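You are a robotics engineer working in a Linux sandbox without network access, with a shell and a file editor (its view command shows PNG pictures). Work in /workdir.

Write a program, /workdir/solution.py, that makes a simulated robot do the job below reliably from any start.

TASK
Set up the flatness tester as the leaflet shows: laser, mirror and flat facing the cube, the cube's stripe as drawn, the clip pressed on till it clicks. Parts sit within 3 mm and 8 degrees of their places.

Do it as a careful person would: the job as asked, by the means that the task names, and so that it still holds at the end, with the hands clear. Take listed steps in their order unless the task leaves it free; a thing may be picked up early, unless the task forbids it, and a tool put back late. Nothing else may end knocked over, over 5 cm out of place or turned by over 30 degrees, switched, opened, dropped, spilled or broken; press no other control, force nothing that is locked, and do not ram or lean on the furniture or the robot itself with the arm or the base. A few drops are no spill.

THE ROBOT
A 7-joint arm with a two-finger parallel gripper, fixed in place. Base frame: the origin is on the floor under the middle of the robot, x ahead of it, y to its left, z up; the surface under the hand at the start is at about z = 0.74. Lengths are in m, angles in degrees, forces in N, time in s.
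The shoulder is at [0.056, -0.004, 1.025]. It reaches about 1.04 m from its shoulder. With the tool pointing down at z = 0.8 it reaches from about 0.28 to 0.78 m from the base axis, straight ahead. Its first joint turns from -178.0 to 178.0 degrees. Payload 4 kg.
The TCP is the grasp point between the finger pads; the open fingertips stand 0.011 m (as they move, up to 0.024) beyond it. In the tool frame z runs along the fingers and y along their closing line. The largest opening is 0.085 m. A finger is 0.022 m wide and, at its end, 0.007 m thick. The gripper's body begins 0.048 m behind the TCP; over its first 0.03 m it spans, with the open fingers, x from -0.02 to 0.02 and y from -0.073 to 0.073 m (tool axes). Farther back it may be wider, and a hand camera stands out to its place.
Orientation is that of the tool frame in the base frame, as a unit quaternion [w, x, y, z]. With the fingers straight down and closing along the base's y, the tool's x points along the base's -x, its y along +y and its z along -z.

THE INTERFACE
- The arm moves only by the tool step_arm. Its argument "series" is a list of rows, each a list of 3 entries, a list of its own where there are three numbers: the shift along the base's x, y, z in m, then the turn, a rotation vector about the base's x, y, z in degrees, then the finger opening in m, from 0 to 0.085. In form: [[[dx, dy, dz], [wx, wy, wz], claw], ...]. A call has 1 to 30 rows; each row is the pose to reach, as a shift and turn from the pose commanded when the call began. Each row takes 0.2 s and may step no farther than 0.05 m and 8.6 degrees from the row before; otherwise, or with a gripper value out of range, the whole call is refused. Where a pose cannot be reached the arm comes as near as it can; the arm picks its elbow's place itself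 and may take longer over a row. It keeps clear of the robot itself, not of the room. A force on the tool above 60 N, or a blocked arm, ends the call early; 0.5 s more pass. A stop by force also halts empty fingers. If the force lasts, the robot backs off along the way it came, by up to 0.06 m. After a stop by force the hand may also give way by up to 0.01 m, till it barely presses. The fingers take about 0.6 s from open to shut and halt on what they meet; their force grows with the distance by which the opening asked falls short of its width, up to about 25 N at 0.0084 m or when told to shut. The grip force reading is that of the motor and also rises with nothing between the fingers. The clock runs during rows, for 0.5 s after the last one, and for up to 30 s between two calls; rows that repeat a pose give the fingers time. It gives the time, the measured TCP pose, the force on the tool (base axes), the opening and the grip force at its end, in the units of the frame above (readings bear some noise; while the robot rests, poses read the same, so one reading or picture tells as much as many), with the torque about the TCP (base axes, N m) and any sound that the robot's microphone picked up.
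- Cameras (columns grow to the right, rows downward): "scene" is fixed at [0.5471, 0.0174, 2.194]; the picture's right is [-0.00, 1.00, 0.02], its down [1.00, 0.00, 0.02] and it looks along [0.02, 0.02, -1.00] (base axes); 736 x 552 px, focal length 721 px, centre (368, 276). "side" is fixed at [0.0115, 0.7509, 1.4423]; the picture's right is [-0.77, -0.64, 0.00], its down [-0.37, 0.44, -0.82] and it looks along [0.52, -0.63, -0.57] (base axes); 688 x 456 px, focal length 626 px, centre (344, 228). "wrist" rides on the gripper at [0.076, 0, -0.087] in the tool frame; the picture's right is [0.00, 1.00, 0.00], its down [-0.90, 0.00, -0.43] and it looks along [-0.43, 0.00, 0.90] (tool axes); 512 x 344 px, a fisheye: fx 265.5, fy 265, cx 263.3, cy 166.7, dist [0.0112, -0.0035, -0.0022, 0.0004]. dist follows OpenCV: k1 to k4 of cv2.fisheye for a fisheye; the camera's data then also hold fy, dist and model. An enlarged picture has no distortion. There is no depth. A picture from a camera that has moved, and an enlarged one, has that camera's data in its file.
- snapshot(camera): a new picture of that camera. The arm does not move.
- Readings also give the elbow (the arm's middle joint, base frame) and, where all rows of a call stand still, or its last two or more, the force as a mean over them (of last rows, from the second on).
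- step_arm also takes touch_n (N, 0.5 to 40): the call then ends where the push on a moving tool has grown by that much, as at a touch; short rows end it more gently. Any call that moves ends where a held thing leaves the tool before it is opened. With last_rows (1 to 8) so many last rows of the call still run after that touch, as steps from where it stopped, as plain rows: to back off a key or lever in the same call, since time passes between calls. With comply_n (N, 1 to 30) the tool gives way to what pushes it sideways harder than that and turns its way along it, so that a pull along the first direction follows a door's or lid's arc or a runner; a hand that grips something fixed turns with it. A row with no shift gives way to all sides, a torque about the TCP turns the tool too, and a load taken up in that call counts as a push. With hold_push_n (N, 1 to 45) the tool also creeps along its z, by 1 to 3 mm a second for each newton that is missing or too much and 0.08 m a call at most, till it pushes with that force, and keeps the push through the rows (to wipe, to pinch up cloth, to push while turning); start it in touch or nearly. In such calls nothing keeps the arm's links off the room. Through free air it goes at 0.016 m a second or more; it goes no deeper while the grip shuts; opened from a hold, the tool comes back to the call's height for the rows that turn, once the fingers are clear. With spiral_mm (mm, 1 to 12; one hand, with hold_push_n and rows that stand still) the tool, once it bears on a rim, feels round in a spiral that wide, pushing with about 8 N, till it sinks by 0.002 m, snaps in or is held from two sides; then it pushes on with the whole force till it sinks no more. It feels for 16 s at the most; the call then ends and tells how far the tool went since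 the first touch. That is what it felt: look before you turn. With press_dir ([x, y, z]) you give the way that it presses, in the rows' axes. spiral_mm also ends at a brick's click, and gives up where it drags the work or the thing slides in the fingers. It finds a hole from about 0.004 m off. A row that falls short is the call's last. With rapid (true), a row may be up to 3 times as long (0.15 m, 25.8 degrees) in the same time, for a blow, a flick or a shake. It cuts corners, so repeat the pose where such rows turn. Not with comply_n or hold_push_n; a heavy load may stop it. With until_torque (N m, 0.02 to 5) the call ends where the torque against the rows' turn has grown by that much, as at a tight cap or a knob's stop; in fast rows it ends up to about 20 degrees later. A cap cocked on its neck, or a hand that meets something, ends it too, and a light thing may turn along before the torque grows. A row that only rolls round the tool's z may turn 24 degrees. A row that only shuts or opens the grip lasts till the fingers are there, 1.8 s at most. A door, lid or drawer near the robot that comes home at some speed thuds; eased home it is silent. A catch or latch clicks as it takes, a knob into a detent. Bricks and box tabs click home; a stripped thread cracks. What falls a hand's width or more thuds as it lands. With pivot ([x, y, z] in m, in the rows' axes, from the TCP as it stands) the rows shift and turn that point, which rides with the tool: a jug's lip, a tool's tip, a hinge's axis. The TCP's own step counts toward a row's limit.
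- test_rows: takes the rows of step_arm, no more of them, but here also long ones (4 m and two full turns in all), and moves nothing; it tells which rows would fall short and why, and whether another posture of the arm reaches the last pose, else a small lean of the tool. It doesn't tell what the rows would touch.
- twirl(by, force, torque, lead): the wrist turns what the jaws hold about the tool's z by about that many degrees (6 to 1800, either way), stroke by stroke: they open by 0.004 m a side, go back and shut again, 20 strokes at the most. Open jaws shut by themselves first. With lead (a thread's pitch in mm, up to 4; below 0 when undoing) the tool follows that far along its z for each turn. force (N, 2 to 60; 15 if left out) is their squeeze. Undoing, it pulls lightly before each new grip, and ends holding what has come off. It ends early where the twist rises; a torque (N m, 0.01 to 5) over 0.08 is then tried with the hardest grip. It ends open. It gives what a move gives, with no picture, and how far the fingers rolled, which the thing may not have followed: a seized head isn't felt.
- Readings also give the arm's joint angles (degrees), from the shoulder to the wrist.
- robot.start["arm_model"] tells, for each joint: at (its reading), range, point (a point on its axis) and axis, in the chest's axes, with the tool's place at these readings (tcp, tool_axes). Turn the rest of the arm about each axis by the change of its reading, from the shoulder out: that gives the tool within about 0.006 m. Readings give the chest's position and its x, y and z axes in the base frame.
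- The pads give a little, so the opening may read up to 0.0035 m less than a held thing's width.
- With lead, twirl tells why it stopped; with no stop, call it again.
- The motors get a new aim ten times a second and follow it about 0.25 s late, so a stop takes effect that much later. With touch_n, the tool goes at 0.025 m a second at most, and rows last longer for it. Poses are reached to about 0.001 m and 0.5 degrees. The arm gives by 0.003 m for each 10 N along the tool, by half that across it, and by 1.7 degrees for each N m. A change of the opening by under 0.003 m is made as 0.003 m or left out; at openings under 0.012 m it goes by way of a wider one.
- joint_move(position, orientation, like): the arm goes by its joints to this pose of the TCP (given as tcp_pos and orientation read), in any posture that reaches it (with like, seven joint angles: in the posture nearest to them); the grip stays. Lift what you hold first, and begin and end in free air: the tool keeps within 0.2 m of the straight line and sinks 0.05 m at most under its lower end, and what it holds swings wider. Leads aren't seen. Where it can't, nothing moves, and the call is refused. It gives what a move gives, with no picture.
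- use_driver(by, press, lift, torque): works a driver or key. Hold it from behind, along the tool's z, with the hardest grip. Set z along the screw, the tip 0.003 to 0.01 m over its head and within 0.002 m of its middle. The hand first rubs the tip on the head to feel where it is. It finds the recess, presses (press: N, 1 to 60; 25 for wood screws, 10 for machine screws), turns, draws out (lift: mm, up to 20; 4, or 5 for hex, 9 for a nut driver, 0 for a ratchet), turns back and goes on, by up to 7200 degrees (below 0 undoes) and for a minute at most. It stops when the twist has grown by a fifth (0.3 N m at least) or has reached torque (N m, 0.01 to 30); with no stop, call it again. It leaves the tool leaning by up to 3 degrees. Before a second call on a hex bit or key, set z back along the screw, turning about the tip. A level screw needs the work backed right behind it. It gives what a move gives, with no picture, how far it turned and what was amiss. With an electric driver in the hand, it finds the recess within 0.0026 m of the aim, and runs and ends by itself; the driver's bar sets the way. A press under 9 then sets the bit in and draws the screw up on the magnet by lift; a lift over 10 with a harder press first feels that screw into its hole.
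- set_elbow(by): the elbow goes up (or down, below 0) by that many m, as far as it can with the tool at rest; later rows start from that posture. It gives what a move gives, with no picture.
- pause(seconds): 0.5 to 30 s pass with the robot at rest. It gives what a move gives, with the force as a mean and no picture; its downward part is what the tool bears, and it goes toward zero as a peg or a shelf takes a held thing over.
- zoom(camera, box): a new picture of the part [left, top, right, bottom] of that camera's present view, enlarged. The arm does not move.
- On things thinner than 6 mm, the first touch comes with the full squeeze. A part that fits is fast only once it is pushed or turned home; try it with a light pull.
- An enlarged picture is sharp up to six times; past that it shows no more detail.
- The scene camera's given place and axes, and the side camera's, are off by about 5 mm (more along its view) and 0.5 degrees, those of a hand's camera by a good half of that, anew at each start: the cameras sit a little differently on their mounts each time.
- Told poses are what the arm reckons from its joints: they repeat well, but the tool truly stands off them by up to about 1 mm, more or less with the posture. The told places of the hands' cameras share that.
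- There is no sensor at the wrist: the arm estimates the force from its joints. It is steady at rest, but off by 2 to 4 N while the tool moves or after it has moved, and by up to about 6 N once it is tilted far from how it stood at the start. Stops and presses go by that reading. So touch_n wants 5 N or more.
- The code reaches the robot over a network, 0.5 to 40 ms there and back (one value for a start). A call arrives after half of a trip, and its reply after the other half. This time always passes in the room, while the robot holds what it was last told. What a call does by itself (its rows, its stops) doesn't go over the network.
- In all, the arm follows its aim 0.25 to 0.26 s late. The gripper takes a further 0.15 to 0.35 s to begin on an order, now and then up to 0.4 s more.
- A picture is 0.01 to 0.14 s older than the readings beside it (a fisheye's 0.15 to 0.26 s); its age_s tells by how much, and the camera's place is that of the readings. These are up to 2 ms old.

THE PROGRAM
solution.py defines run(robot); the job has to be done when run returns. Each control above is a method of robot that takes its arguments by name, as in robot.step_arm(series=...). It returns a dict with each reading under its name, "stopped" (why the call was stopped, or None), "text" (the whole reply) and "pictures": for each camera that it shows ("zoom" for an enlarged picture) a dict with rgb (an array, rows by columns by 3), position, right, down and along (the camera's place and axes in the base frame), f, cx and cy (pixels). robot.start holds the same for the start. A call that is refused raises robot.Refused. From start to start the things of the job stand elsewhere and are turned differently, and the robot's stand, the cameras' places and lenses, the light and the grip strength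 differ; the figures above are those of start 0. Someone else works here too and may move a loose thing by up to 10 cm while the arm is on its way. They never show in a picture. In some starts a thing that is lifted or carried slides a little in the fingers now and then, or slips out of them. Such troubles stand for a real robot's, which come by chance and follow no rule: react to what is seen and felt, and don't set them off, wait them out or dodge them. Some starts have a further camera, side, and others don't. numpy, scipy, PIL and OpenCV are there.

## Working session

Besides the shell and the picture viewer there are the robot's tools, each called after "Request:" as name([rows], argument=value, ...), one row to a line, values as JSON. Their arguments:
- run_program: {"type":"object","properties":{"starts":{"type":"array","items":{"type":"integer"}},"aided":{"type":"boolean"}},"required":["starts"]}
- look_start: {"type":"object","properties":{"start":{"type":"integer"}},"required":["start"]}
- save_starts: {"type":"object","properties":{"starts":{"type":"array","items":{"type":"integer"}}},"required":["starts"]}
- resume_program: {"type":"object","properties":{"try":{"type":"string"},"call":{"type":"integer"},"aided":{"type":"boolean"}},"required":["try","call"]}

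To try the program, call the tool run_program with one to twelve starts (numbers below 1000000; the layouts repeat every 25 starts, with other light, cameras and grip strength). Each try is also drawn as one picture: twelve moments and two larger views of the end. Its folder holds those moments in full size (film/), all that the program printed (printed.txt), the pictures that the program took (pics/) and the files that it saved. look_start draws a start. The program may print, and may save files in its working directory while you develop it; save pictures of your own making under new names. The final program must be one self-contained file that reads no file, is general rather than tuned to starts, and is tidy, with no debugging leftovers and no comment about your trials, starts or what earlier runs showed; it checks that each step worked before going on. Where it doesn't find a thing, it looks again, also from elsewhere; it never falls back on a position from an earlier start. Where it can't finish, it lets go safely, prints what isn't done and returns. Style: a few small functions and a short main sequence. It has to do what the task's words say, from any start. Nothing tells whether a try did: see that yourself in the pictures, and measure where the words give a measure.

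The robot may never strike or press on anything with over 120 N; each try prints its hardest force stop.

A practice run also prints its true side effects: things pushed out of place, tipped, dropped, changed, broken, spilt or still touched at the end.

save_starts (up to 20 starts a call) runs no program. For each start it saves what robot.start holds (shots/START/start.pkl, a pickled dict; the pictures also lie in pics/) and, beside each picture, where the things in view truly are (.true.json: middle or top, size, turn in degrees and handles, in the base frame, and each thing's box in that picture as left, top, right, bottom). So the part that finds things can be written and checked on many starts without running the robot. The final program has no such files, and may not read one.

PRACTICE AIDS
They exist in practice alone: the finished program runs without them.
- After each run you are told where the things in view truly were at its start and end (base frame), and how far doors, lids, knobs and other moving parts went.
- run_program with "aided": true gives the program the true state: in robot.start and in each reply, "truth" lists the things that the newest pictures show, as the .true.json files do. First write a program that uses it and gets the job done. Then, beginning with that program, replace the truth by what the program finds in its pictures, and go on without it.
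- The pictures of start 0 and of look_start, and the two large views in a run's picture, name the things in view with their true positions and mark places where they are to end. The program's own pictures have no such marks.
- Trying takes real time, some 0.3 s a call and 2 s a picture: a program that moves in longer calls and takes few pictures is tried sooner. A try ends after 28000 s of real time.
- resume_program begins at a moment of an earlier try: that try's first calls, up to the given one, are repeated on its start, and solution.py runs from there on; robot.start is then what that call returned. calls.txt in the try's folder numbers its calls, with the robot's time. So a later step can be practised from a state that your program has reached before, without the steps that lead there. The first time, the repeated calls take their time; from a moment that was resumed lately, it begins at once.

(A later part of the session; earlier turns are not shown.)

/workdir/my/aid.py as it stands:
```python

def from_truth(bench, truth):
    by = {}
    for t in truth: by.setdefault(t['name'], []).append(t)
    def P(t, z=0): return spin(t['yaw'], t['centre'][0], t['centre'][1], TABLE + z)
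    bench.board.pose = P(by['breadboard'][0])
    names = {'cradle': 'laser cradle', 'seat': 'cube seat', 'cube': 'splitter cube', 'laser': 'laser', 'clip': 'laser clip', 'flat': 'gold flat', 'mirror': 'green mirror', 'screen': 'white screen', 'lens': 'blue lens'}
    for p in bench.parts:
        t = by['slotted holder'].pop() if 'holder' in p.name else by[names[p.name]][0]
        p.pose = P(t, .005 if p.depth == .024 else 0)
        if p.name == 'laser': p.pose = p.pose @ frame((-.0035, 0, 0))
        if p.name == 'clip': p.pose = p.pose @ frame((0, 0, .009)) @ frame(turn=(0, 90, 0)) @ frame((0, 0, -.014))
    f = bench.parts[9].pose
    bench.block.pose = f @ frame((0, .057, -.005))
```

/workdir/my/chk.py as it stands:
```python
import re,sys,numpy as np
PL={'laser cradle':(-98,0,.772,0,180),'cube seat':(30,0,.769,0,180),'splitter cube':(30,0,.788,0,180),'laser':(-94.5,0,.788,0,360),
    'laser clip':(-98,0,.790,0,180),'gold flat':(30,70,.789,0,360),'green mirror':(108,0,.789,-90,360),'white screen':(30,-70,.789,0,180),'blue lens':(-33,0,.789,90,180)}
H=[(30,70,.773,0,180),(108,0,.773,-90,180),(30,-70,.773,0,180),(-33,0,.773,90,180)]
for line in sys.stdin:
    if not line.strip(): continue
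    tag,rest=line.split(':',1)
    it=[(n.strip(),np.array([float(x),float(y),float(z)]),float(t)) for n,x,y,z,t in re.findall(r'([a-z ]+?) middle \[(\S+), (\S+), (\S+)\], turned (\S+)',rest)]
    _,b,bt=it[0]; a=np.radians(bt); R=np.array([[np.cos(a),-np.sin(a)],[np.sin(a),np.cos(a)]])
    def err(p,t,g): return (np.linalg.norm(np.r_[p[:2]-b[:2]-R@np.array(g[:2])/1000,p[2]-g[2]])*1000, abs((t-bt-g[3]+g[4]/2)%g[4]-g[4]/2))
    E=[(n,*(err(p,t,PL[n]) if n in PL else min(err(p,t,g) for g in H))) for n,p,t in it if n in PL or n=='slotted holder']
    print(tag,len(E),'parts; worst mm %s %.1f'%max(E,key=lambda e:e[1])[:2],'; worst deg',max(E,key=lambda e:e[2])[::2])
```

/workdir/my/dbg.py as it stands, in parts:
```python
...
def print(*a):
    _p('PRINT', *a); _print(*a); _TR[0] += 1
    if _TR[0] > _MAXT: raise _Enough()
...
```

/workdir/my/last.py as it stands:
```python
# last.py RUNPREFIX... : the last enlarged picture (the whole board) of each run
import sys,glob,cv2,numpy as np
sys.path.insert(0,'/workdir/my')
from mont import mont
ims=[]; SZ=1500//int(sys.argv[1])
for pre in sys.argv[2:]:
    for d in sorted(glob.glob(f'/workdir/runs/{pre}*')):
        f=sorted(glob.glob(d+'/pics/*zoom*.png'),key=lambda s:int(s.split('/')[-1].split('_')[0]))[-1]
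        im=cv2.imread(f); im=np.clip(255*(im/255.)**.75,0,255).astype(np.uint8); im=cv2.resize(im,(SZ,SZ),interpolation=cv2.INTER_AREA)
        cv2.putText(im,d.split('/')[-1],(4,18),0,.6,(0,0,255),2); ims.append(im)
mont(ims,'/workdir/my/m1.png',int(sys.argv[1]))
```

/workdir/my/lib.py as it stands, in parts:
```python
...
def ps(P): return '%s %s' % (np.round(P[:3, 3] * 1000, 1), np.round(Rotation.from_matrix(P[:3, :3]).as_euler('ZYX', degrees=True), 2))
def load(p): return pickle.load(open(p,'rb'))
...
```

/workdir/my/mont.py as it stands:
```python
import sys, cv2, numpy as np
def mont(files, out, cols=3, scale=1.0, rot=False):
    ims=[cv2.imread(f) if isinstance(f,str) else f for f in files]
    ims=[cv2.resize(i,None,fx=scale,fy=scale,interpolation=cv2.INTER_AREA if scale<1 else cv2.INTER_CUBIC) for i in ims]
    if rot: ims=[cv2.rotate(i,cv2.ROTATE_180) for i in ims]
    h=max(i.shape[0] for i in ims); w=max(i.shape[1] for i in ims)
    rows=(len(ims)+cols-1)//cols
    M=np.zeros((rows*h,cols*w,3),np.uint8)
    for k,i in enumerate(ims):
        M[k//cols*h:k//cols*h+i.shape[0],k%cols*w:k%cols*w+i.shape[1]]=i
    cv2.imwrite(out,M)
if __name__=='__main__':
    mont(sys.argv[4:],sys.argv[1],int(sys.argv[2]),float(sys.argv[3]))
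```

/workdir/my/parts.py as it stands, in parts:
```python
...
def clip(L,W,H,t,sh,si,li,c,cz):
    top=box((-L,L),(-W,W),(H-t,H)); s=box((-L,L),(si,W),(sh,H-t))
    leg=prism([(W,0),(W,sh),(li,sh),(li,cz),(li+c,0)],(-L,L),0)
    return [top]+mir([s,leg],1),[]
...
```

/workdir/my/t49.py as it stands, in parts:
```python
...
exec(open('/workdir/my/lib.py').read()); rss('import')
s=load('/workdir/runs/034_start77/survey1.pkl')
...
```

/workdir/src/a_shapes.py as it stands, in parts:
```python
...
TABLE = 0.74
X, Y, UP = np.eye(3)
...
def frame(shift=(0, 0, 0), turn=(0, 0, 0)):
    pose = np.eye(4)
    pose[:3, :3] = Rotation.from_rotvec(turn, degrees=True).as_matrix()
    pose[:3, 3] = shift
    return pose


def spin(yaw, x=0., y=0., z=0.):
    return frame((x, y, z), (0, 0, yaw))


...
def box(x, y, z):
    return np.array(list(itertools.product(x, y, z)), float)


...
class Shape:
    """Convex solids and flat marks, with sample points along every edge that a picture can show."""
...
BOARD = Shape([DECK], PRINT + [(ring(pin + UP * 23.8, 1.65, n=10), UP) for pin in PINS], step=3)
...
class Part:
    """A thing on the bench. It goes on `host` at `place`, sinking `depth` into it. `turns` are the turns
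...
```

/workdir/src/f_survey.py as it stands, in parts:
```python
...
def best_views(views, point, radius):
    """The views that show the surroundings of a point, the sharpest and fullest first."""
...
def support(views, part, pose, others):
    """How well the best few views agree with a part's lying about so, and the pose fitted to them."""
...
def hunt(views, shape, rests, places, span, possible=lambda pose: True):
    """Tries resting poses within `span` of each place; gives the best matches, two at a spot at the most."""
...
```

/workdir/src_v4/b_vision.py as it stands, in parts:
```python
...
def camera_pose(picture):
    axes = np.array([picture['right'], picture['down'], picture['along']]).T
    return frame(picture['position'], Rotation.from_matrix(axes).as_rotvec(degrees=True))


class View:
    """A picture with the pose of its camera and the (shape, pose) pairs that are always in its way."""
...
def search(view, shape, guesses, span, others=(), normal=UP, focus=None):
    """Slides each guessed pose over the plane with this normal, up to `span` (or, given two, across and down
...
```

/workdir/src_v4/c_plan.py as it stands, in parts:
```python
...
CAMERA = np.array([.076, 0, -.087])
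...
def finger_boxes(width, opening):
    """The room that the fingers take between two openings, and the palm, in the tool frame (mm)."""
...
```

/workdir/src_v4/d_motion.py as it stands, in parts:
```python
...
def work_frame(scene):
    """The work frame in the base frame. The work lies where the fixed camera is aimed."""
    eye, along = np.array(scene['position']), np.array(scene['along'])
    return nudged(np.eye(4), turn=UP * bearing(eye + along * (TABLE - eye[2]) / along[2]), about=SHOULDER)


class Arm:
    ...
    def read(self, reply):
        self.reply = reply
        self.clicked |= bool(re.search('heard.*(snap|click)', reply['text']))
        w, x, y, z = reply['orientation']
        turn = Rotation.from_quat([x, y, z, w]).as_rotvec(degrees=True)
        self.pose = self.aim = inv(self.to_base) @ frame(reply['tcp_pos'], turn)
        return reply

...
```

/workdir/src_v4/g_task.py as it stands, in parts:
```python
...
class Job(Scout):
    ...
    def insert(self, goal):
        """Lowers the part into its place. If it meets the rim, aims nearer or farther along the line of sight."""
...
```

View /workdir/my/m1.png

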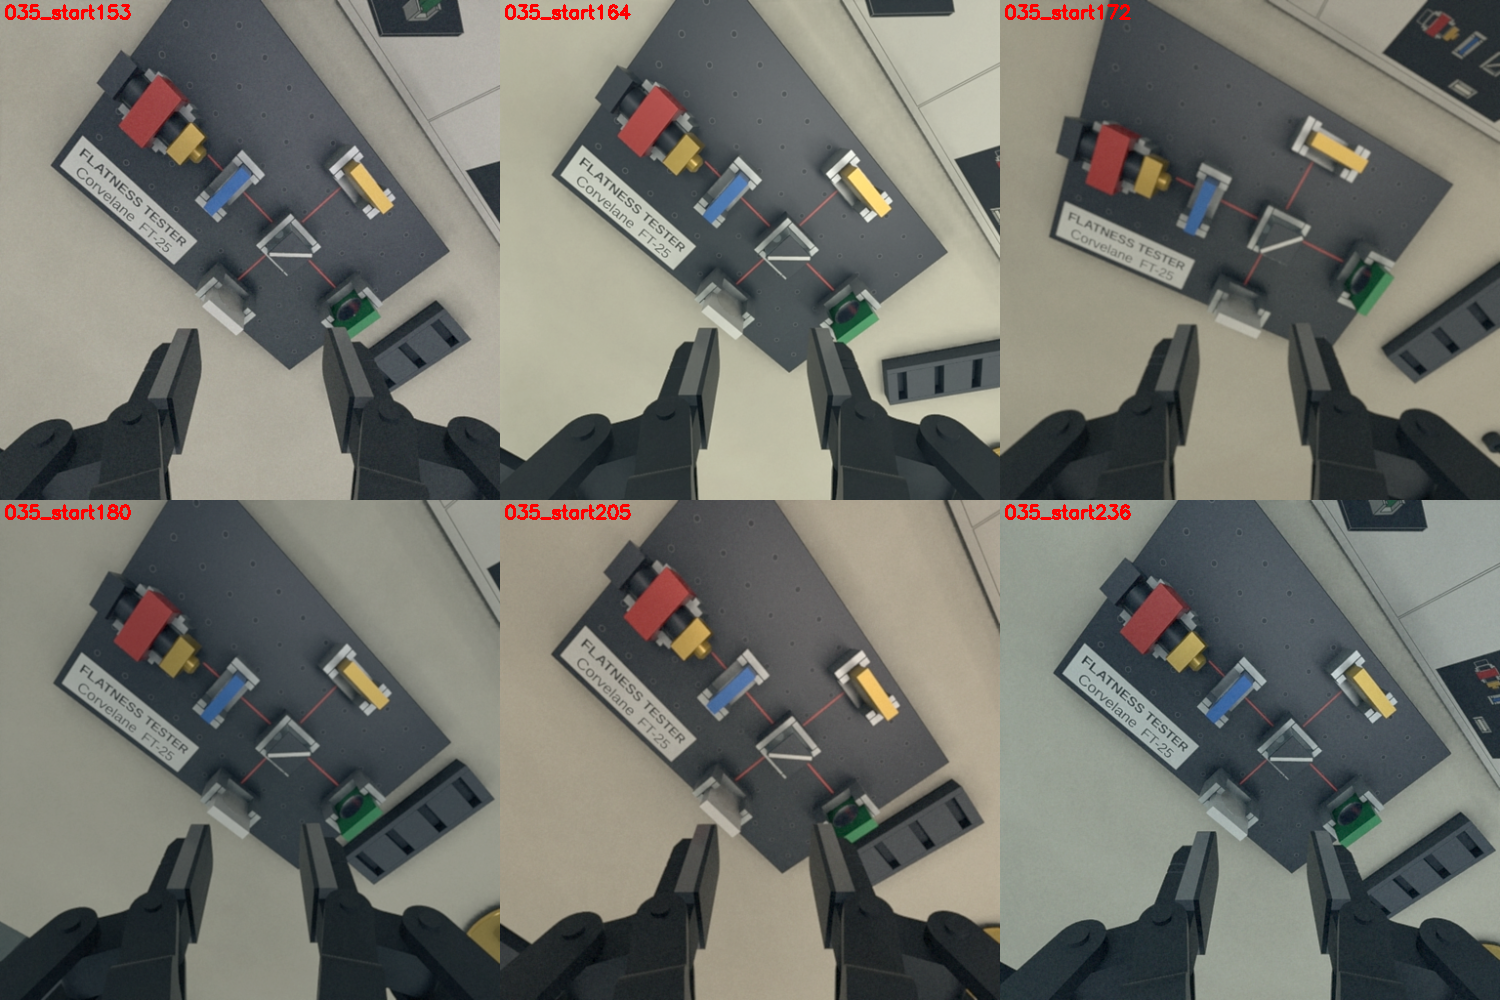

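Request:
run_program(starts=[301,417,524,640,758,869])

```text
start 301: the program ran to its end; ended at 720 s after 345 calls; force stops 0; side effects: none; picture: runs/036_start301/film.png
truly, at the start (base frame, m): breadboard middle [0.676, -0.031, 0.752], turned -92.0 degrees; slotted holder middle [0.367, -0.133, 0.757], turned 31.0 degrees; gold flat middle [0.554, -0.244, 0.768], turned -88.0 degrees; slotted holder middle [0.736, -0.242, 0.757], turned 70.0 degrees; blue lens middle [0.592, -0.243, 0.768], turned -88.0 degrees; slotted holder middle [0.382, -0.231, 0.757], turned 102.0 degrees; white screen middle [0.63, -0.242, 0.768], turned -88.0 degrees; slotted holder middle [0.811, -0.398, 0.757], turned 53.0 degrees; green mirror middle [0.668, -0.241, 0.768], turned -88.0 degrees; cube seat middle [0.648, 0.281, 0.753], turned 125.0 degrees; splitter cube middle [0.482, 0.05, 0.752], turned -33.0 degrees; laser cradle middle [0.457, 0.28, 0.756], turned 98.0 degrees; laser middle [0.812, 0.232, 0.752], turned -128.0 degrees; laser clip middle [0.49, 0.148, 0.749], turned -77.0 degrees; disk rest middle [0.555, -0.405, 0.752], turned 90.0 degrees; slotted block middle [0.611, -0.243, 0.749], turned -88.0 degrees
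truly, at the end (base frame, m): breadboard middle [0.676, -0.031, 0.752], turned -92.0 degrees; slotted holder middle [0.677, 0.002, 0.773], turned -2.0 degrees; gold flat middle [0.746, -0.064, 0.789], turned -92.0 degrees; slotted holder middle [0.745, -0.064, 0.773], turned 88.0 degrees; blue lens middle [0.677, 0.001, 0.789], turned -2.0 degrees; slotted holder middle [0.672, -0.139, 0.773], turned -2.0 degrees; white screen middle [0.606, -0.059, 0.789], turned -93.0 degrees; slotted holder middle [0.605, -0.059, 0.773], turned -92.0 degrees; green mirror middle [0.672, -0.139, 0.789], turned 178.0 degrees; cube seat middle [0.675, -0.061, 0.769], turned 87.0 degrees; splitter cube middle [0.675, -0.061, 0.788], turned -93.0 degrees; laser cradle middle [0.68, 0.067, 0.772], turned 88.0 degrees; laser middle [0.681, 0.064, 0.788], turned -92.0 degrees; laser clip middle [0.68, 0.067, 0.79], turned -92.0 degrees; slotted block middle [0.611, -0.243, 0.749], turned -88.0 degrees; leaflet middle [0.9, -0.075, 0.873], turned -88.0 degrees
The flatness tester is set up.

start 417: the program ran to its end; ended at 718 s after 351 calls; force stops 0; side effects: none; picture: runs/036_start417/film.png
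truly, at the start (base frame, m): breadboard middle [0.611, -0.172, 0.752], turned 88.0 degrees; slotted holder middle [0.754, -0.504, 0.757], turned -125.0 degrees; gold flat middle [0.592, -0.391, 0.768], turned -73.0 degrees; slotted holder middle [0.527, -0.484, 0.757], turned -43.0 degrees; blue lens middle [0.628, -0.38, 0.768], turned -73.0 degrees; slotted holder middle [0.414, -0.348, 0.757], turned -118.0 degrees; white screen middle [0.664, -0.369, 0.768], turned -73.0 degrees; slotted holder middle [0.373, -0.443, 0.757], turned 142.0 degrees; green mirror middle [0.701, -0.358, 0.768], turned -73.0 degrees; cube seat middle [0.763, 0.122, 0.753], turned 28.0 degrees; splitter cube middle [0.455, -0.138, 0.752], turned -156.0 degrees; laser cradle middle [0.498, 0.042, 0.756], turned -118.0 degrees; laser middle [0.632, 0.038, 0.752], turned 7.0 degrees; laser clip middle [0.381, -0.001, 0.749], turned -71.0 degrees; slotted block middle [0.646, -0.374, 0.749], turned -73.0 degrees; disk rest middle [0.505, -0.555, 0.752], turned 90.0 degrees
truly, at the end (base frame, m): breadboard middle [0.611, -0.172, 0.752], turned 88.0 degrees; slotted holder middle [0.61, -0.205, 0.773], turned -2.0 degrees; gold flat middle [0.542, -0.14, 0.789], turned 88.0 degrees; slotted holder middle [0.682, -0.144, 0.773], turned 89.0 degrees; blue lens middle [0.609, -0.205, 0.789], turned 178.0 degrees; slotted holder middle [0.542, -0.14, 0.773], turned -92.0 degrees; white screen middle [0.682, -0.144, 0.789], turned -91.0 degrees; slotted holder middle [0.614, -0.064, 0.773], turned -1.0 degrees; green mirror middle [0.614, -0.064, 0.789], turned -1.0 degrees; cube seat middle [0.612, -0.142, 0.769], turned -92.0 degrees; splitter cube middle [0.612, -0.142, 0.788],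 turned -92.0 degrees; laser cradle middle [0.608, -0.27, 0.772], turned -91.0 degrees; laser middle [0.609, -0.266, 0.788], turned 89.0 degrees; laser clip middle [0.608, -0.27, 0.79], turned 89.0 degrees; slotted block middle [0.646, -0.374, 0.749], turned -73.0 degrees; leaflet middle [0.857, -0.161, 0.873], turned -91.0 degrees
The flatness tester is set up.

start 524: the program ran to its end; ended at 860 s after 446 calls; force stops 0; side effects: none; picture: runs/036_start524/film.png
truly, at the start (base frame, m): breadboard middle [0.612, -0.046, 0.752], turned -76.0 degrees; slotted holder middle [0.451, -0.274, 0.757], turned -43.0 degrees; gold flat middle [0.551, -0.259, 0.768], turned -103.0 degrees; slotted holder middle [0.602, -0.384, 0.757], turned -132.0 degrees; blue lens middle [0.588, -0.268, 0.768], turned -103.0 degrees; slotted holder middle [0.402, -0.346, 0.757], turned 69.0 degrees; white screen middle [0.625, -0.277, 0.768], turned -103.0 degrees; slotted holder middle [0.73, -0.308, 0.757], turned -171.0 degrees; green mirror middle [0.662, -0.286, 0.768], turned -103.0 degrees; cube seat middle [0.42, -0.012, 0.753], turned 149.0 degrees; splitter cube middle [0.72, 0.2, 0.752], turned 151.0 degrees; laser cradle middle [0.295, 0.199, 0.756], turned -16.0 degrees; laser middle [0.796, 0.22, 0.752], turned -106.0 degrees; laser clip middle [0.519, 0.167, 0.749], turned 171.0 degrees; disk rest middle [0.505, -0.455, 0.752], turned 90.0 degrees; disk rest middle [0.505, -0.51, 0.752], turned 90.0 degrees
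truly, at the end (base frame, m): breadboard middle [0.612, -0.046, 0.752], turned -76.0 degrees; slotted holder middle [0.687, -0.058, 0.773], turned -76.0 degrees; gold flat middle [0.688, -0.058, 0.789], turned -76.0 degrees; slotted holder middle [0.551, -0.092, 0.773], turned -76.0 degrees; blue lens middle [0.604, -0.014, 0.789], turned 14.0 degrees; slotted holder middle [0.604, -0.014, 0.773], turned 14.0 degrees; white screen middle [0.552, -0.092, 0.789], turned -76.0 degrees; slotted holder middle [0.638, -0.151, 0.773], turned 14.0 degrees; green mirror middle [0.639, -0.151, 0.789], turned -166.0 degrees; cube seat middle [0.619, -0.074, 0.769], turned 104.0 degrees; splitter cube middle [0.62, -0.074, 0.788], turned 104.0 degrees; laser cradle middle [0.588, 0.05, 0.772], turned 102.0 degrees; laser middle [0.588, 0.047, 0.788], turned -78.0 degrees; laser clip middle [0.588, 0.05, 0.79], turned -77.0 degrees; slotted block middle [0.606, -0.272, 0.749], turned -103.0 degrees; leaflet middle [0.861, -0.06, 0.873], turned -89.0 degrees
Looking again: the cradle is not where it was
Looking again: stopped in row 11: the held thing left the tool; the commanded pose is now the measured one
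Looking again: the flat did not come up
The flatness tester is set up.

start 640: the program ran to its end; ended at 749 s after 367 calls; force stops 0; side effects: none; picture: runs/036_start640/film.png
truly, at the start (base frame, m): breadboard middle [0.669, 0.117, 0.752], turned -91.0 degrees; slotted holder middle [0.496, -0.111, 0.757], turned 137.0 degrees; gold flat middle [0.634, -0.095, 0.768], turned -77.0 degrees; slotted holder middle [0.46, 0.065, 0.757], turned -67.0 degrees; blue lens middle [0.671, -0.087, 0.768], turned -77.0 degrees; slotted holder middle [0.576, -0.113, 0.757], turned -102.0 degrees; white screen middle [0.709, -0.079, 0.768], turned -77.0 degrees; slotted holder middle [0.82, -0.158, 0.757], turned -25.0 degrees; green mirror middle [0.746, -0.07, 0.768], turned -77.0 degrees; cube seat middle [0.489, 0.196, 0.753], turned 11.0 degrees; splitter cube middle [0.738, 0.487, 0.752], turned -91.0 degrees; laser cradle middle [0.638, 0.403, 0.756], turned -23.0 degrees; laser middle [0.684, 0.319, 0.752], turned 72.0 degrees; laser clip middle [0.473, 0.252, 0.749], turned 86.0 degrees; slotted block middle [0.69, -0.083, 0.749], turned -77.0 degrees; leaflet middle [0.917, 0.148, 0.873], turned -89.0 degrees
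truly, at the end (base frame, m): breadboard middle [0.669, 0.117, 0.752], turned -91.0 degrees; slotted holder middle [0.667, 0.008, 0.773], turned 179.0 degrees; gold flat middle [0.739, 0.085, 0.789], turned -91.0 degrees; slotted holder middle [0.669, 0.15, 0.773], turned 179.0 degrees; blue lens middle [0.669, 0.15, 0.789], turned -1.0 degrees; slotted holder middle [0.739, 0.085, 0.773], turned -91.0 degrees; white screen middle [0.599, 0.088, 0.789], turned -91.0 degrees; slotted holder middle [0.599, 0.088, 0.773], turned 89.0 degrees; green mirror middle [0.667, 0.008, 0.789], turned 179.0 degrees; cube seat middle [0.668, 0.087, 0.769], turned 90.0 degrees; splitter cube middle [0.669, 0.087, 0.788], turned -90.0 degrees; laser cradle middle [0.67, 0.215, 0.772], turned -91.0 degrees; laser middle [0.669, 0.212, 0.788], turned -91.0 degrees; laser clip middle [0.67, 0.215, 0.79], turned -91.0 degrees; slotted block middle [0.69, -0.083, 0.749], turned -77.0 degrees; blue plug middle [0.483, 0.513, 0.747], turned 0.0 degrees
The flatness tester is set up.

start 758: the program ran to its end; ended at 843 s after 435 calls; force stops 0; side effects: none; picture: runs/036_start758/film.png
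truly, at the start (base frame, m): breadboard middle [0.638, 0.08, 0.752], turned -94.0 degrees; slotted holder middle [0.482, -0.148, 0.757], turned 12.0 degrees; gold flat middle [0.551, -0.171, 0.768], turned -79.0 degrees; slotted holder middle [0.462, 0.071, 0.757], turned 143.0 degrees; blue lens middle [0.588, -0.164, 0.768], turned -79.0 degrees; slotted holder middle [0.785, -0.015, 0.757], turned 68.0 degrees; white screen middle [0.626, -0.156, 0.768], turned -79.0 degrees; slotted holder middle [0.779, 0.14, 0.757], turned 83.0 degrees; green mirror middle [0.663, -0.149, 0.768], turned -79.0 degrees; cube seat middle [0.41, 0.215, 0.753], turned 150.0 degrees; splitter cube middle [0.506, 0.353, 0.752], turned 133.0 degrees; laser cradle middle [0.596, 0.334, 0.756], turned -52.0 degrees; laser middle [0.746, 0.377, 0.752], turned 65.0 degrees; laser clip middle [0.565, 0.403, 0.749], turned -103.0 degrees; black plug middle [0.342, 0.463, 0.747], turned 0.0 degrees; red plug middle [0.389, 0.463, 0.747], turned 0.0 degrees
truly, at the end (base frame, m): breadboard middle [0.638, 0.08, 0.752], turned -94.0 degrees; slotted holder middle [0.631, -0.028, 0.773], turned 176.0 degrees; gold flat middle [0.707, 0.045, 0.789], turned -94.0 degrees; slotted holder middle [0.641, 0.113, 0.773], turned -4.0 degrees; blue lens middle [0.641, 0.113, 0.789], turned 176.0 degrees; slotted holder middle [0.566, 0.055, 0.773], turned 86.0 degrees; white screen middle [0.566, 0.054, 0.789], turned -94.0 degrees; slotted holder middle [0.707, 0.045, 0.773], turned 86.0 degrees; green mirror middle [0.631, -0.028, 0.789], turned 176.0 degrees; cube seat middle [0.636, 0.05, 0.769], turned 86.0 degrees; splitter cube middle [0.636, 0.05, 0.788], turned 86.0 degrees; laser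 cradle middle [0.645, 0.177, 0.772], turned -94.0 degrees; laser middle [0.644, 0.174, 0.788], turned -94.0 degrees; laser clip middle [0.645, 0.177, 0.79], turned -94.0 degrees; slotted block middle [0.607, -0.159, 0.749], turned -78.0 degrees; leaflet middle [0.919, 0.085, 0.873], turned -90.0 degrees
Looking again: the board was not found
Looking again: the clip has slid too far in the fingers
The flatness tester is set up.

start 869: the program ran to its end; ended at 736 s after 361 calls; force stops 0; side effects: none; picture: runs/036_start869/film.png
truly, at the start (base frame, m): breadboard middle [0.598, 0.03, 0.752], turned -89.0 degrees; slotted holder middle [0.437, -0.066, 0.757], turned 18.0 degrees; gold flat middle [0.493, -0.238, 0.768], turned -90.0 degrees; slotted holder middle [0.724, -0.402, 0.757], turned 146.0 degrees; blue lens middle [0.531, -0.238, 0.768], turned -90.0 degrees; slotted holder middle [0.698, -0.209, 0.757], turned -1.0 degrees; white screen middle [0.569, -0.238, 0.768], turned -90.0 degrees; slotted holder middle [0.726, -0.274, 0.757], turned -28.0 degrees; green mirror middle [0.607, -0.238, 0.768], turned -90.0 degrees; cube seat middle [0.525, 0.321, 0.753], turned 44.0 degrees; splitter cube middle [0.716, 0.278, 0.752], turned 178.0 degrees; laser cradle middle [0.648, 0.342, 0.756], turned -59.0 degrees; laser middle [0.4, 0.014, 0.752], turned 153.0 degrees; laser clip middle [0.335, 0.153, 0.749], turned 2.0 degrees; blue plug middle [0.433, 0.363, 0.747], turned 0.0 degrees; green plug middle [0.386, 0.363, 0.747], turned 0.0 degrees
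truly, at the end (base frame, m): breadboard middle [0.598, 0.03, 0.752], turned -89.0 degrees; slotted holder middle [0.601, -0.078, 0.773], turned -179.0 degrees; gold flat middle [0.67, 0.002, 0.789], turned -89.0 degrees; slotted holder middle [0.598, 0.063, 0.773], turned -179.0 degrees; blue lens middle [0.598, 0.064, 0.789], turned -179.0 degrees; slotted holder middle [0.669, 0.002, 0.773], turned 91.0 degrees; white screen middle [0.53, -0.002, 0.789], turned -88.0 degrees; slotted holder middle [0.529, -0.002, 0.773], turned -88.0 degrees; green mirror middle [0.601, -0.078, 0.789], turned -178.0 degrees; cube seat middle [0.599, 0.0, 0.769], turned 91.0 degrees; splitter cube middle [0.599, 0.0, 0.788], turned -89.0 degrees; laser cradle middle [0.596, 0.128, 0.772], turned -88.0 degrees; laser middle [0.597, 0.126, 0.788], turned -88.0 degrees; laser clip middle [0.596, 0.128, 0.79], turned 92.0 degrees; slotted block middle [0.55, -0.238, 0.749], turned -90.0 degrees; leaflet middle [0.869, -0.023, 0.873], turned -89.0 degrees
The flatness tester is set up.
```

```bash
cd /workdir; cat src/*.py | cmp - solution.py && echo "solution.py is the clean build"; python3 my/chk.py <<E
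301: breadboard middle [0.676, -0.031, 0.752], turned -92.0 degrees; slotted holder middle [0.677, 0.002, 0.773], turned -2.0 degrees; gold flat middle [0.746, -0.064, 0.789], turned -92.0 degrees; slotted holder middle [0.745, -0.064, 0.773], turned 88.0 degrees; blue lens middle [0.677, 0.001, 0.789], turned -2.0 degrees; slotted holder middle [0.672, -0.139, 0.773], turned -2.0 degrees; white screen middle [0.606, -0.059, 0.789], turned -93.0 degrees; slotted holder middle [0.605, -0.059, 0.773], turned -92.0 degrees; green mirror middle [0.672, -0.139, 0.789], turned 178.0 degrees; cube seat middle [0.675, -0.061, 0.769], turned 87.0 degrees; splitter cube middle [0.675, -0.061, 0.788], turned -93.0 degrees; laser cradle middle [0.68, 0.067, 0.772], turned 88.0 degrees; laser middle [0.681, 0.064, 0.788], turned -92.0 degrees; laser clip middle [0.68, 0.067, 0.79], turned -92.0 degrees
417: breadboard middle [0.611, -0.172, 0.752], turned 88.0 degrees; slotted holder middle [0.61, -0.205, 0.773], turned -2.0 degrees; gold flat middle [0.542, -0.14, 0.789], turned 88.0 degrees; slotted holder middle [0.682, -0.144, 0.773], turned 89.0 degrees; blue lens middle [0.609, -0.205, 0.789], turned 178.0 degrees; slotted holder middle [0.542, -0.14, 0.773], turned -92.0 degrees; white screen middle [0.682, -0.144, 0.789], turned -91.0 degrees; slotted holder middle [0.614, -0.064, 0.773], turned -1.0 degrees; green mirror middle [0.614, -0.064, 0.789], turned -1.0 degrees; cube seat middle [0.612, -0.142, 0.769], turned -92.0 degrees; splitter cube middle [0.612, -0.142, 0.788], turned -92.0 degrees; laser cradle middle [0.608, -0.27, 0.772], turned -91.0 degrees; laser middle [0.609, -0.266, 0.788], turned 89.0 degrees; laser clip middle [0.608, -0.27, 0.79], turned 89.0 degrees
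524: breadboard middle [0.612, -0.046, 0.752], turned -76.0 degrees; slotted holder middle [0.687, -0.058, 0.773], turned -76.0 degrees; gold flat middle [0.688, -0.058, 0.789], turned -76.0 degrees; slotted holder middle [0.551, -0.092, 0.773], turned -76.0 degrees; blue lens middle [0.604, -0.014, 0.789], turned 14.0 degrees; slotted holder middle [0.604, -0.014, 0.773], turned 14.0 degrees; white screen middle [0.552, -0.092, 0.789], turned -76.0 degrees; slotted holder middle [0.638, -0.151, 0.773], turned 14.0 degrees; green mirror middle [0.639, -0.151, 0.789], turned -166.0 degrees; cube seat middle [0.619, -0.074, 0.769], turned 104.0 degrees; splitter cube middle [0.62, -0.074, 0.788], turned 104.0 degrees; laser cradle middle [0.588, 0.05, 0.772], turned 102.0 degrees; laser middle [0.588, 0.047, 0.788], turned -78.0 degrees; laser clip middle [0.588, 0.05, 0.79], turned -77.0 degrees
640: breadboard middle [0.669, 0.117, 0.752], turned -91.0 degrees; slotted holder middle [0.667, 0.008, 0.773], turned 179.0 degrees; gold flat middle [0.739, 0.085, 0.789], turned -91.0 degrees; slotted holder middle [0.669, 0.15, 0.773], turned 179.0 degrees; blue lens middle [0.669, 0.15, 0.789], turned -1.0 degrees; slotted holder middle [0.739, 0.085, 0.773], turned -91.0 degrees; white screen middle [0.599, 0.088, 0.789], turned -91.0 degrees; slotted holder middle [0.599, 0.088, 0.773], turned 89.0 degrees; green mirror middle [0.667, 0.008, 0.789], turned 179.0 degrees; cube seat middle [0.668, 0.087, 0.769], turned 90.0 degrees; splitter cube middle [0.669, 0.087, 0.788], turned -90.0 degrees; laser cradle middle [0.67, 0.215, 0.772], turned -91.0 degrees; laser middle [0.669, 0.212, 0.788], turned -91.0 degrees; laser clip middle [0.67, 0.215, 0.79], turned -91.0 degrees
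758: breadboard middle [0.638, 0.08, 0.752], turned -94.0 degrees; slotted holder middle [0.631, -0.028, 0.773], turned 176.0 degrees; gold flat middle [0.707, 0.045, 0.789], turned -94.0 degrees; slotted holder middle [0.641, 0.113, 0.773], turned -4.0 degrees; blue lens middle [0.641, 0.113, 0.789], turned 176.0 degrees; slotted holder middle [0.566, 0.055, 0.773], turned 86.0 degrees; white screen middle [0.566, 0.054, 0.789], turned -94.0 degrees; slotted holder middle [0.707, 0.045, 0.773], turned 86.0 degrees; green mirror middle [0.631, -0.028, 0.789], turned 176.0 degrees; cube seat middle [0.636, 0.05, 0.769], turned 86.0 degrees; splitter cube middle [0.636, 0.05, 0.788], turned 86.0 degrees; laser cradle middle [0.645, 0.177, 0.772], turned -94.0 degrees; laser middle [0.644, 0.174, 0.788], turned -94.0 degrees; laser clip middle [0.645, 0.177, 0.79], turned -94.0 degrees
869: breadboard middle [0.598, 0.03, 0.752], turned -89.0 degrees; slotted holder middle [0.601, -0.078, 0.773], turned -179.0 degrees; gold flat middle [0.67, 0.002, 0.789], turned -89.0 degrees; slotted holder middle [0.598, 0.063, 0.773], turned -179.0 degrees; blue lens middle [0.598, 0.064, 0.789], turned -179.0 degrees; slotted holder middle [0.669, 0.002, 0.773], turned 91.0 degrees; white screen middle [0.53, -0.002, 0.789], turned -88.0 degrees; slotted holder middle [0.529, -0.002, 0.773], turned -88.0 degrees; green mirror middle [0.601, -0.078, 0.789], turned -178.0 degrees; cube seat middle [0.599, 0.0, 0.769], turned 91.0 degrees; splitter cube middle [0.599, 0.0, 0.788], turned -89.0 degrees; laser cradle middle [0.596, 0.128, 0.772], turned -88.0 degrees; laser middle [0.597, 0.126, 0.788], turned -88.0 degrees; laser clip middle [0.596, 0.128, 0.79], turned 92.0 degrees
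E
python3 my/last.py 3 036; ls runs/036_start758 runs/036_start758/pics | head -60
```

```text
solution.py is the clean build
301 13 parts; worst mm laser 1.8 ; worst deg ('white screen', 1.0)
417 13 parts; worst mm laser 1.4 ; worst deg ('slotted holder', 1.0)
524 13 parts; worst mm laser 1.7 ; worst deg ('laser cradle', 2.0)
640 13 parts; worst mm laser 1.7 ; worst deg ('cube seat', 1.0)
758 13 parts; worst mm gold flat 1.3 ; worst deg ('slotted holder', 0.0)
869 13 parts; worst mm gold flat 1.7 ; worst deg ('white screen', 1.0)
runs/036_start758:
calls.txt
film
film.png
pics
printed.txt
solution.py

runs/036_start758/pics:
000_scene.json
000_scene.png
000_side.json
000_side.png
000_wrist.json
000_wrist.png
005_wrist.json
005_wrist.png
007_wrist.json
007_wrist.png
009_wrist.json
009_wrist.png
012_wrist.json
012_wrist.png
014_wrist.json
014_wrist.png
016_wrist.json
016_wrist.png
019_wrist.json
019_wrist.png
021_wrist.json
021_wrist.png
023_wrist.json
023_wrist.png
026_wrist.json
026_wrist.png
028_wrist.json
028_wrist.png
030_wrist.json
030_wrist.png
033_wrist.json
033_wrist.png
035_wrist.json
035_wrist.png
037_wrist.json
037_wrist.png
040_wrist.json
040_wrist.png
042_wrist.json
042_wrist.png
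044_wrist.json
044_wrist.png
047_zoom.json
047_zoom.png
049_zoom.json
049_zoom.png
052_zoom.json
052_zoom.png
054_zoom.json
054_zoom.png
057_zoom.json
```

View /workdir/my/m1.png

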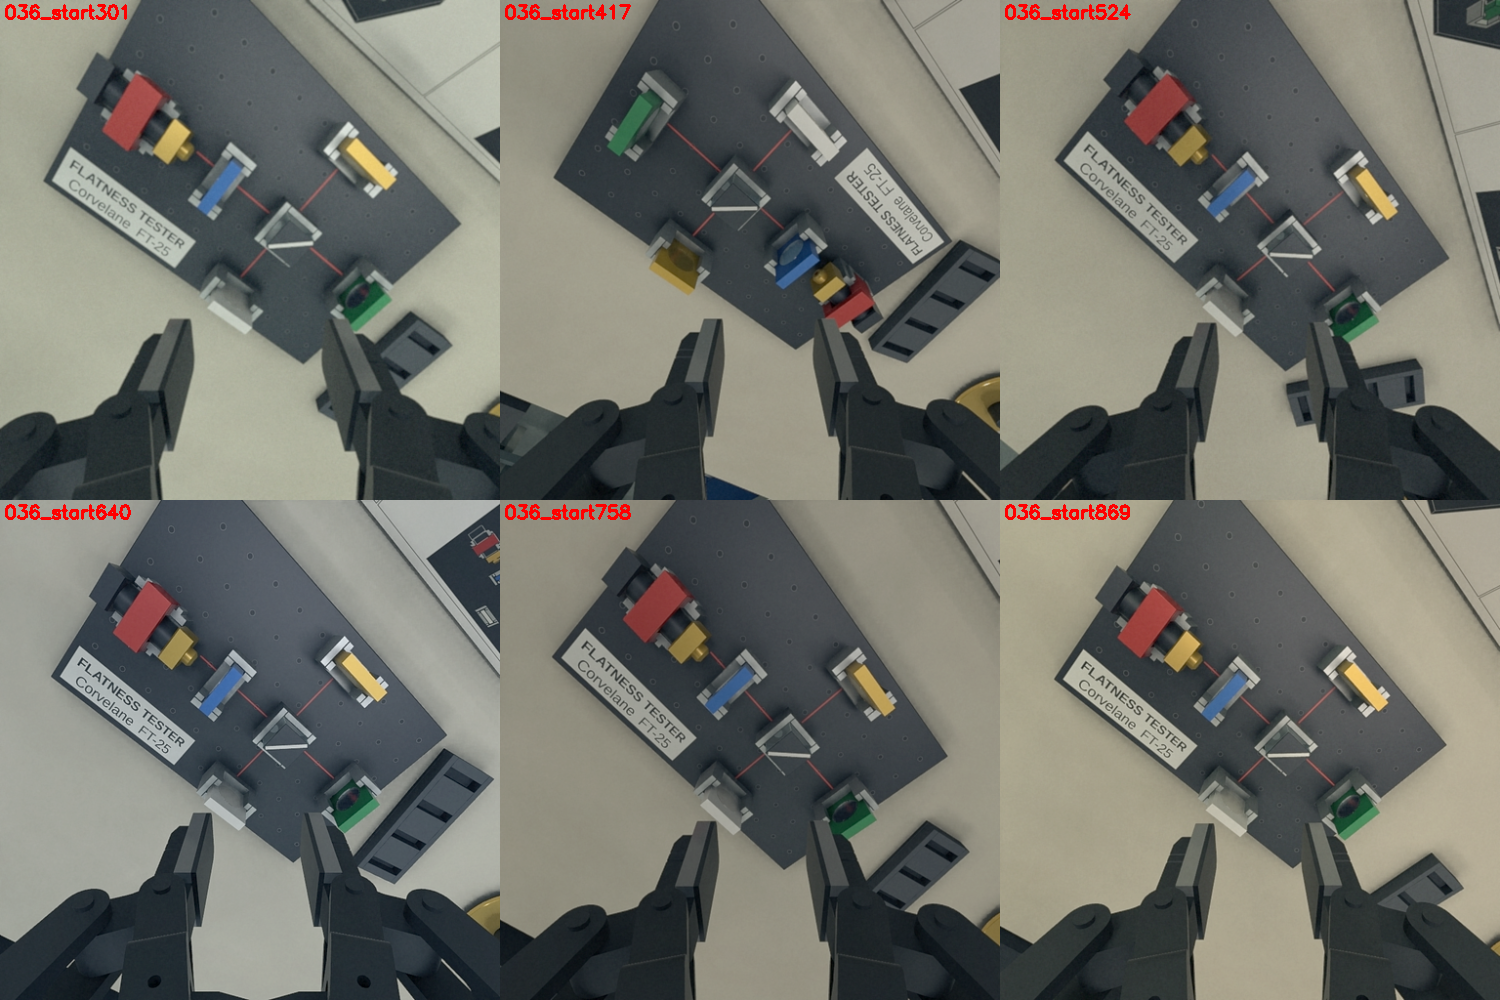

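```bash
cd /workdir; cat my/mont.py; ls runs/036_start758/pics/*.png | sed -n 20,52p | xargs -n1 basename | tr '\n' ' '; python3 - <<'E'
import sys,glob,cv2,numpy as np
sys.path.insert(0,'/workdir/my')
from mont import mont
fs=sorted(glob.glob('/workdir/runs/036_start758/pics/*zoom*.png'),key=lambda s:int(s.split('/')[-1].split('_')[0]))[:14]
ims=[]
for f in fs:
    im=cv2.imread(f); im=np.clip(255*(im/255.)**.75,0,255).astype(np.uint8); im=cv2.resize(im,(300,300),interpolation=cv2.INTER_AREA)
    cv2.putText(im,f.split('/')[-1],(4,18),0,.6,(0,0,255),2); ims.append(im)
mont(ims,'/workdir/my/m1.png',5)
E
```

```text
import sys, cv2, numpy as np
def mont(files, out, cols=3, scale=1.0, rot=False):
    ims=[cv2.imread(f) if isinstance(f,str) else f for f in files]
    ims=[cv2.resize(i,None,fx=scale,fy=scale,interpolation=cv2.INTER_AREA if scale<1 else cv2.INTER_CUBIC) for i in ims]
    if rot: ims=[cv2.rotate(i,cv2.ROTATE_180) for i in ims]
    h=max(i.shape[0] for i in ims); w=max(i.shape[1] for i in ims)
    rows=(len(ims)+cols-1)//cols
    M=np.zeros((rows*h,cols*w,3),np.uint8)
    for k,i in enumerate(ims):
        M[k//cols*h:k//cols*h+i.shape[0],k%cols*w:k%cols*w+i.shape[1]]=i
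    cv2.imwrite(out,M)
if __name__=='__main__':
    mont(sys.argv[4:],sys.argv[1],int(sys.argv[2]),float(sys.argv[3]))
042_wrist.png 044_wrist.png 047_zoom.png 049_zoom.png 052_zoom.png 054_zoom.png 057_zoom.png 059_zoom.png 064_zoom.png 066_zoom.png 069_wrist.png 071_wrist.png 073_wrist.png 076_wrist.png 078_wrist.png 080_wrist.png 083_wrist.png 085_wrist.png 087_wrist.png 090_wrist.png 092_wrist.png 094_wrist.png 097_wrist.png 099_wrist.png 101_wrist.png 104_wrist.png 106_wrist.png 108_wrist.png 112_zoom.png 114_zoom.png 117_zoom.png 119_zoom.png 121_zoom.png 
```

View /workdir/my/m1.png

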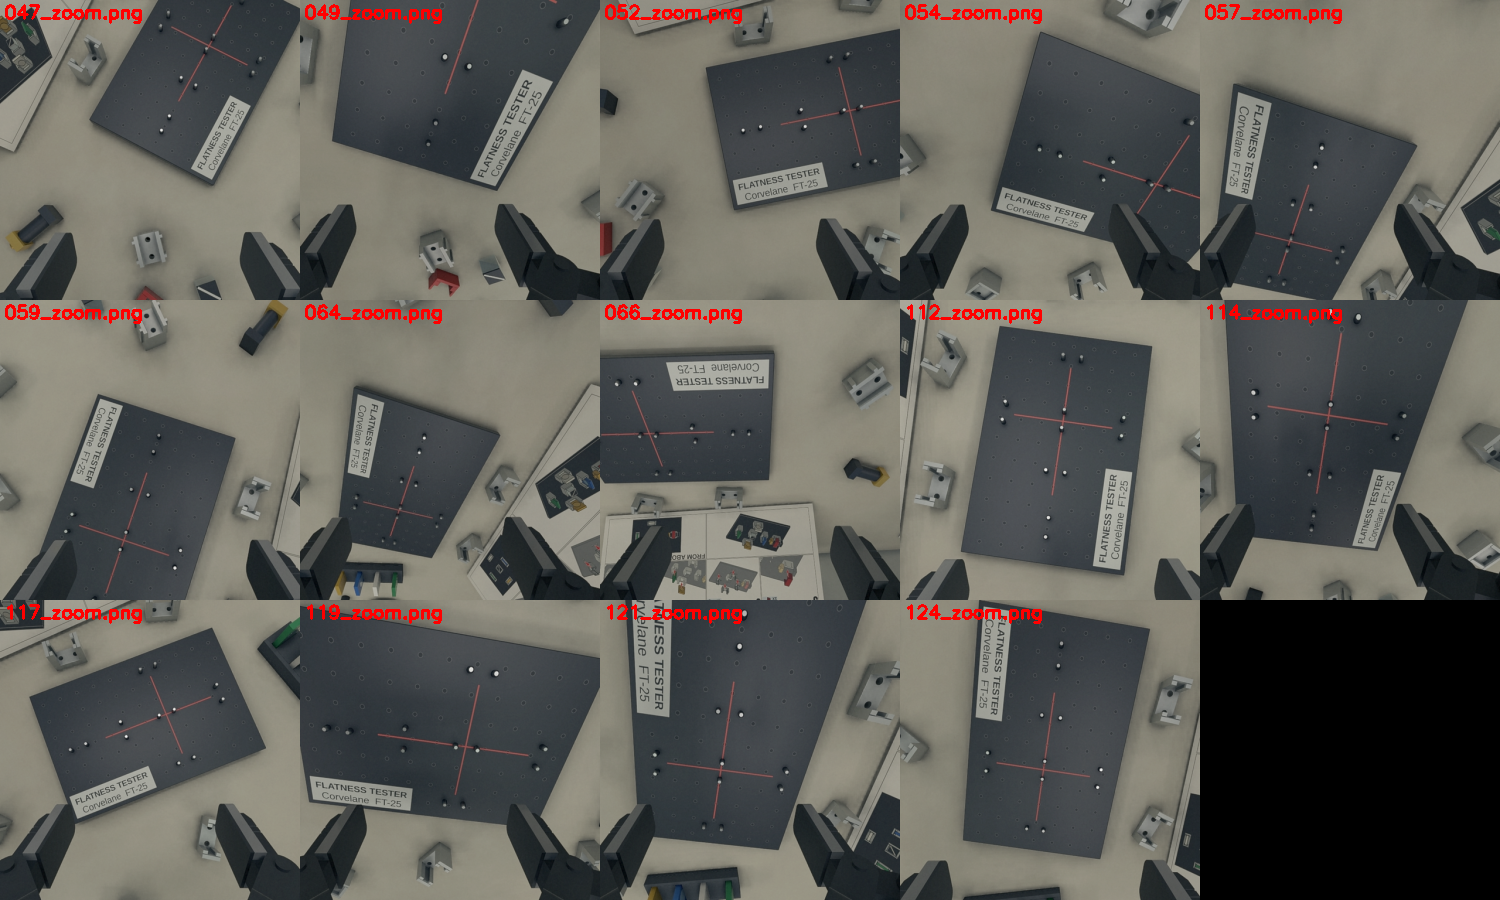

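```bash
cd /workdir; cat my/lib.py | head -60; cat runs/036_start758/pics/005_wrist.json | head -c 900
```

```text
import pickle,sys,time,json,glob
exec(''.join(open(f).read() for f in sorted(glob.glob('/workdir/src/*.py'))))
np.set_printoptions(precision=2, suppress=True, linewidth=200)
def ps(P): return '%s %s' % (np.round(P[:3, 3] * 1000, 1), np.round(Rotation.from_matrix(P[:3, :3]).as_euler('ZYX', degrees=True), 2))
def load(p): return pickle.load(open(p,'rb'))
def view_of(f):
    return View(f['pic'],f['cam'],[(Shape([s*1000 for s in sol],step=50),p) for sol,p in f['blinds']])
def others_of(f): return [(globals()[n],p) for n,p in f['others'] if n]
def draw(view, shape, pose, others=(), k=1.5):
    im = cv2.resize(np.ascontiguousarray(view.rgb[..., ::-1]), None, fx=k, fy=k, interpolation=cv2.INTER_CUBIC)
    im = np.clip(255 * (im / 255.) ** .7, 0, 255).astype(np.uint8)
    seen, px, n = view.outline(shape, pose, others)
    ok = np.abs(edge_offsets(view, px, n, 3)) < max(.8, .00025 / view.pixel_size(pose[:3, 3]))
    for p, o in zip(px, ok): cv2.circle(im, tuple(np.rint(((p + .5) * k - .5) * 16).astype(int)), 14, (0, 255, 0) if o else (0, 0, 255), -1, cv2.LINE_AA, 4)
    return im
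sys.path.insert(0,'/workdir/my')
from mont import mont
def survey_of(st, told=False):
    s=load(f'/workdir/runs/012_start{st}/survey.pkl'); sh=Shape(finger_boxes(.085,.085),step=50)
    return s,[View(d['pic'],d['tool']@s['told' if told else 'mount'],[(sh,d['tool'])]) for d in s['views']]
exec(open('/workdir/my/aid.py').read())
def hm_image(H,top=.12):
    im=cv2.applyColorMap(np.clip((H-TABLE)/top*255,0,255).astype(np.uint8),cv2.COLORMAP_TURBO); return im
{"position": [0.3638, 0.2454, 1.14], "right": [0.5698, -0.8218, -0.0017], "down": [-0.818, -0.5673, 0.0956], "along": [-0.0796, -0.0531, -0.9954], "f": 265.5, "cx": 263.3, "cy": 166.7, "fy": 265.0, "dist": [0.0112, -0.0035, -0.0022, 0.0004], "model": "fisheye", "age_s": 0.225}
```

```bash
cd /workdir; cat > my/t50.py <<'E'
exec(open('/workdir/my/lib.py').read())
def pic(path):
    d=json.load(open(path[:-4]+'.json')); d['rgb']=cv2.imread(path)[...,::-1].copy(); return d
FING=Shape(finger_boxes(.087,.085),step=50)
def survey_views(run):
    fs=sorted(glob.glob(run+'/pics/*_wrist.png'),key=lambda s:int(s.split('/')[-1].split('_')[0]))
    tb=work_frame(pic(run+'/pics/000_scene.png'))
    mount=np.eye(4); mount[:3,:3]=Rotation.from_matrix(np.array([[0,1,0],[-.9,0,-.43],[-.43,0,.9]]).T).as_matrix(); mount[:3,3]=CAMERA
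    out=[]
    for f in fs[1:19]:
        p=pic(f); cam=inv(tb)@camera_pose(p)
        out.append(View(p,cam,[(FING,cam@inv(mount))]))
    return out,tb
if __name__=='__main__':
    views,tb=survey_views(sys.argv[1])
    places = box((.45, .7), (-.25, 0, .25), [TABLE])
    t=time.time()
    found = hunt(views, BOARD, [spin(yaw) for yaw in range(0, 360, 5)], places, .14)
    print(time.time()-t)
    for p in found[:12]:
        s,q=support(views,Part('b',BOARD),p,())
        print(ps(p),'->',round(s,2),ps(q))
    for place in places:
        vs=best_views(views, place + UP * BOARD.middle[2], BOARD.radius + .07)
        if not vs: print(place,'no view'); continue
        m=search(vs[0],BOARD,[frame(place)@spin(y) for y in range(0,360,5)],.14)
        print(place,views.index(vs[0]),vs[0].eye,[(round(s,2),ps(p)) for s,p in m[:2]])
E
python3 my/t50.py runs/036_start758
```

```text
1.6613199710845947
[633.   53.1 740. ] [-100.    0.    0.] -> 0.24 [632.6  45.6 739.5] [-98.29  -0.    -0.07]
[625.9  51.  740. ] [-95.   0.   0.] -> 0.2 [628.6  46.  740.4] [-97.43   0.01   0.08]
[624.2  31.  740. ] [-105.    0.    0.] -> 0.29 [630.7  33.8 739.9] [-102.38    0.03   -0.02]
[686.6  84.3 740. ] [170.   0.   0.] -> 0.19 [683.2  79.8 740.2] [168.67  -0.14  -0.14]
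[665.6 145.7 740. ] [80.  0.  0.] -> 0.32 [659.1 144.4 739.6] [81.92  0.29 -0.14]
[649.4  25.7 740. ] [-110.    0.    0.] -> 0.24 [651.4  25.6 739.9] [-107.7    -0.01   -0.02]
[ 561.1 -177.4  740. ] [160.   0.   0.] -> 0.09 [ 557.5 -178.1  739.9] [162.94   0.01  -0.  ]
[ 557.4 -177.6  740. ] [165.   0.   0.] -> 0.09 [ 555.7 -175.7  739.9] [165.19  -0.    -0.02]
[ 543.6 -254.   740. ] [180.   0.   0.] -> 0.1 [ 539.3 -253.4  739.8] [177.66   0.02   0.01]
[ 551.7 -253.6  740. ] [-175.    0.    0.] -> 0.12 [ 554.6 -252.4  739.8] [-176.82    0.01    0.01]
[338.1  -0.2 740. ] [-95.   0.   0.] -> 0.15 [339.3  -0.8 740.5] [-92.81  -0.02   0.02]
[670.9 143.3 740. ] [75.  0.  0.] -> 0.29 [666.9 144.2 740.2] [81.03  0.13  0.08]
[ 0.45 -0.25  0.74] 1 [ 0.44 -0.    1.14] [(0.33, '[ 561.1 -177.4  740. ] [160.   0.   0.]'), (0.32, '[ 557.4 -177.6  740. ] [165.   0.   0.]')]
[0.45 0.   0.74] 1 [ 0.44 -0.    1.14] [(0.29, '[338.1  -0.2 740. ] [-95.   0.   0.]'), (0.28, '[389.8  36.  740. ] [-5.  0.  0.]')]
[0.45 0.25 0.74] 1 [ 0.44 -0.    1.14] [(0.28, '[391.1 432.3 740. ] [-100.    0.    0.]'), (0.26, '[391.1 432.3 740. ] [-95.   0.   0.]')]
[ 0.7  -0.25  0.74] 10 [ 0.61 -0.26  1.14] [(0.27, '[ 563.6 -319.7  740. ] [0. 0. 0.]'), (0.26, '[ 662.  -226.3  740. ] [15.  0.  0.]')]
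[0.7  0.   0.74] 5 [0.55 0.13 1.14] [(0.44, '[633.   53.1 740. ] [-100.    0.    0.]'), (0.44, '[625.9  51.  740. ] [-95.   0.   0.]')]
[0.7  0.25 0.74] 8 [0.61 0.26 1.14] [(0.34, '[665.6 145.7 740. ] [80.  0.  0.]'), (0.29, '[670.9 143.3 740. ] [75.  0.  0.]')]
```

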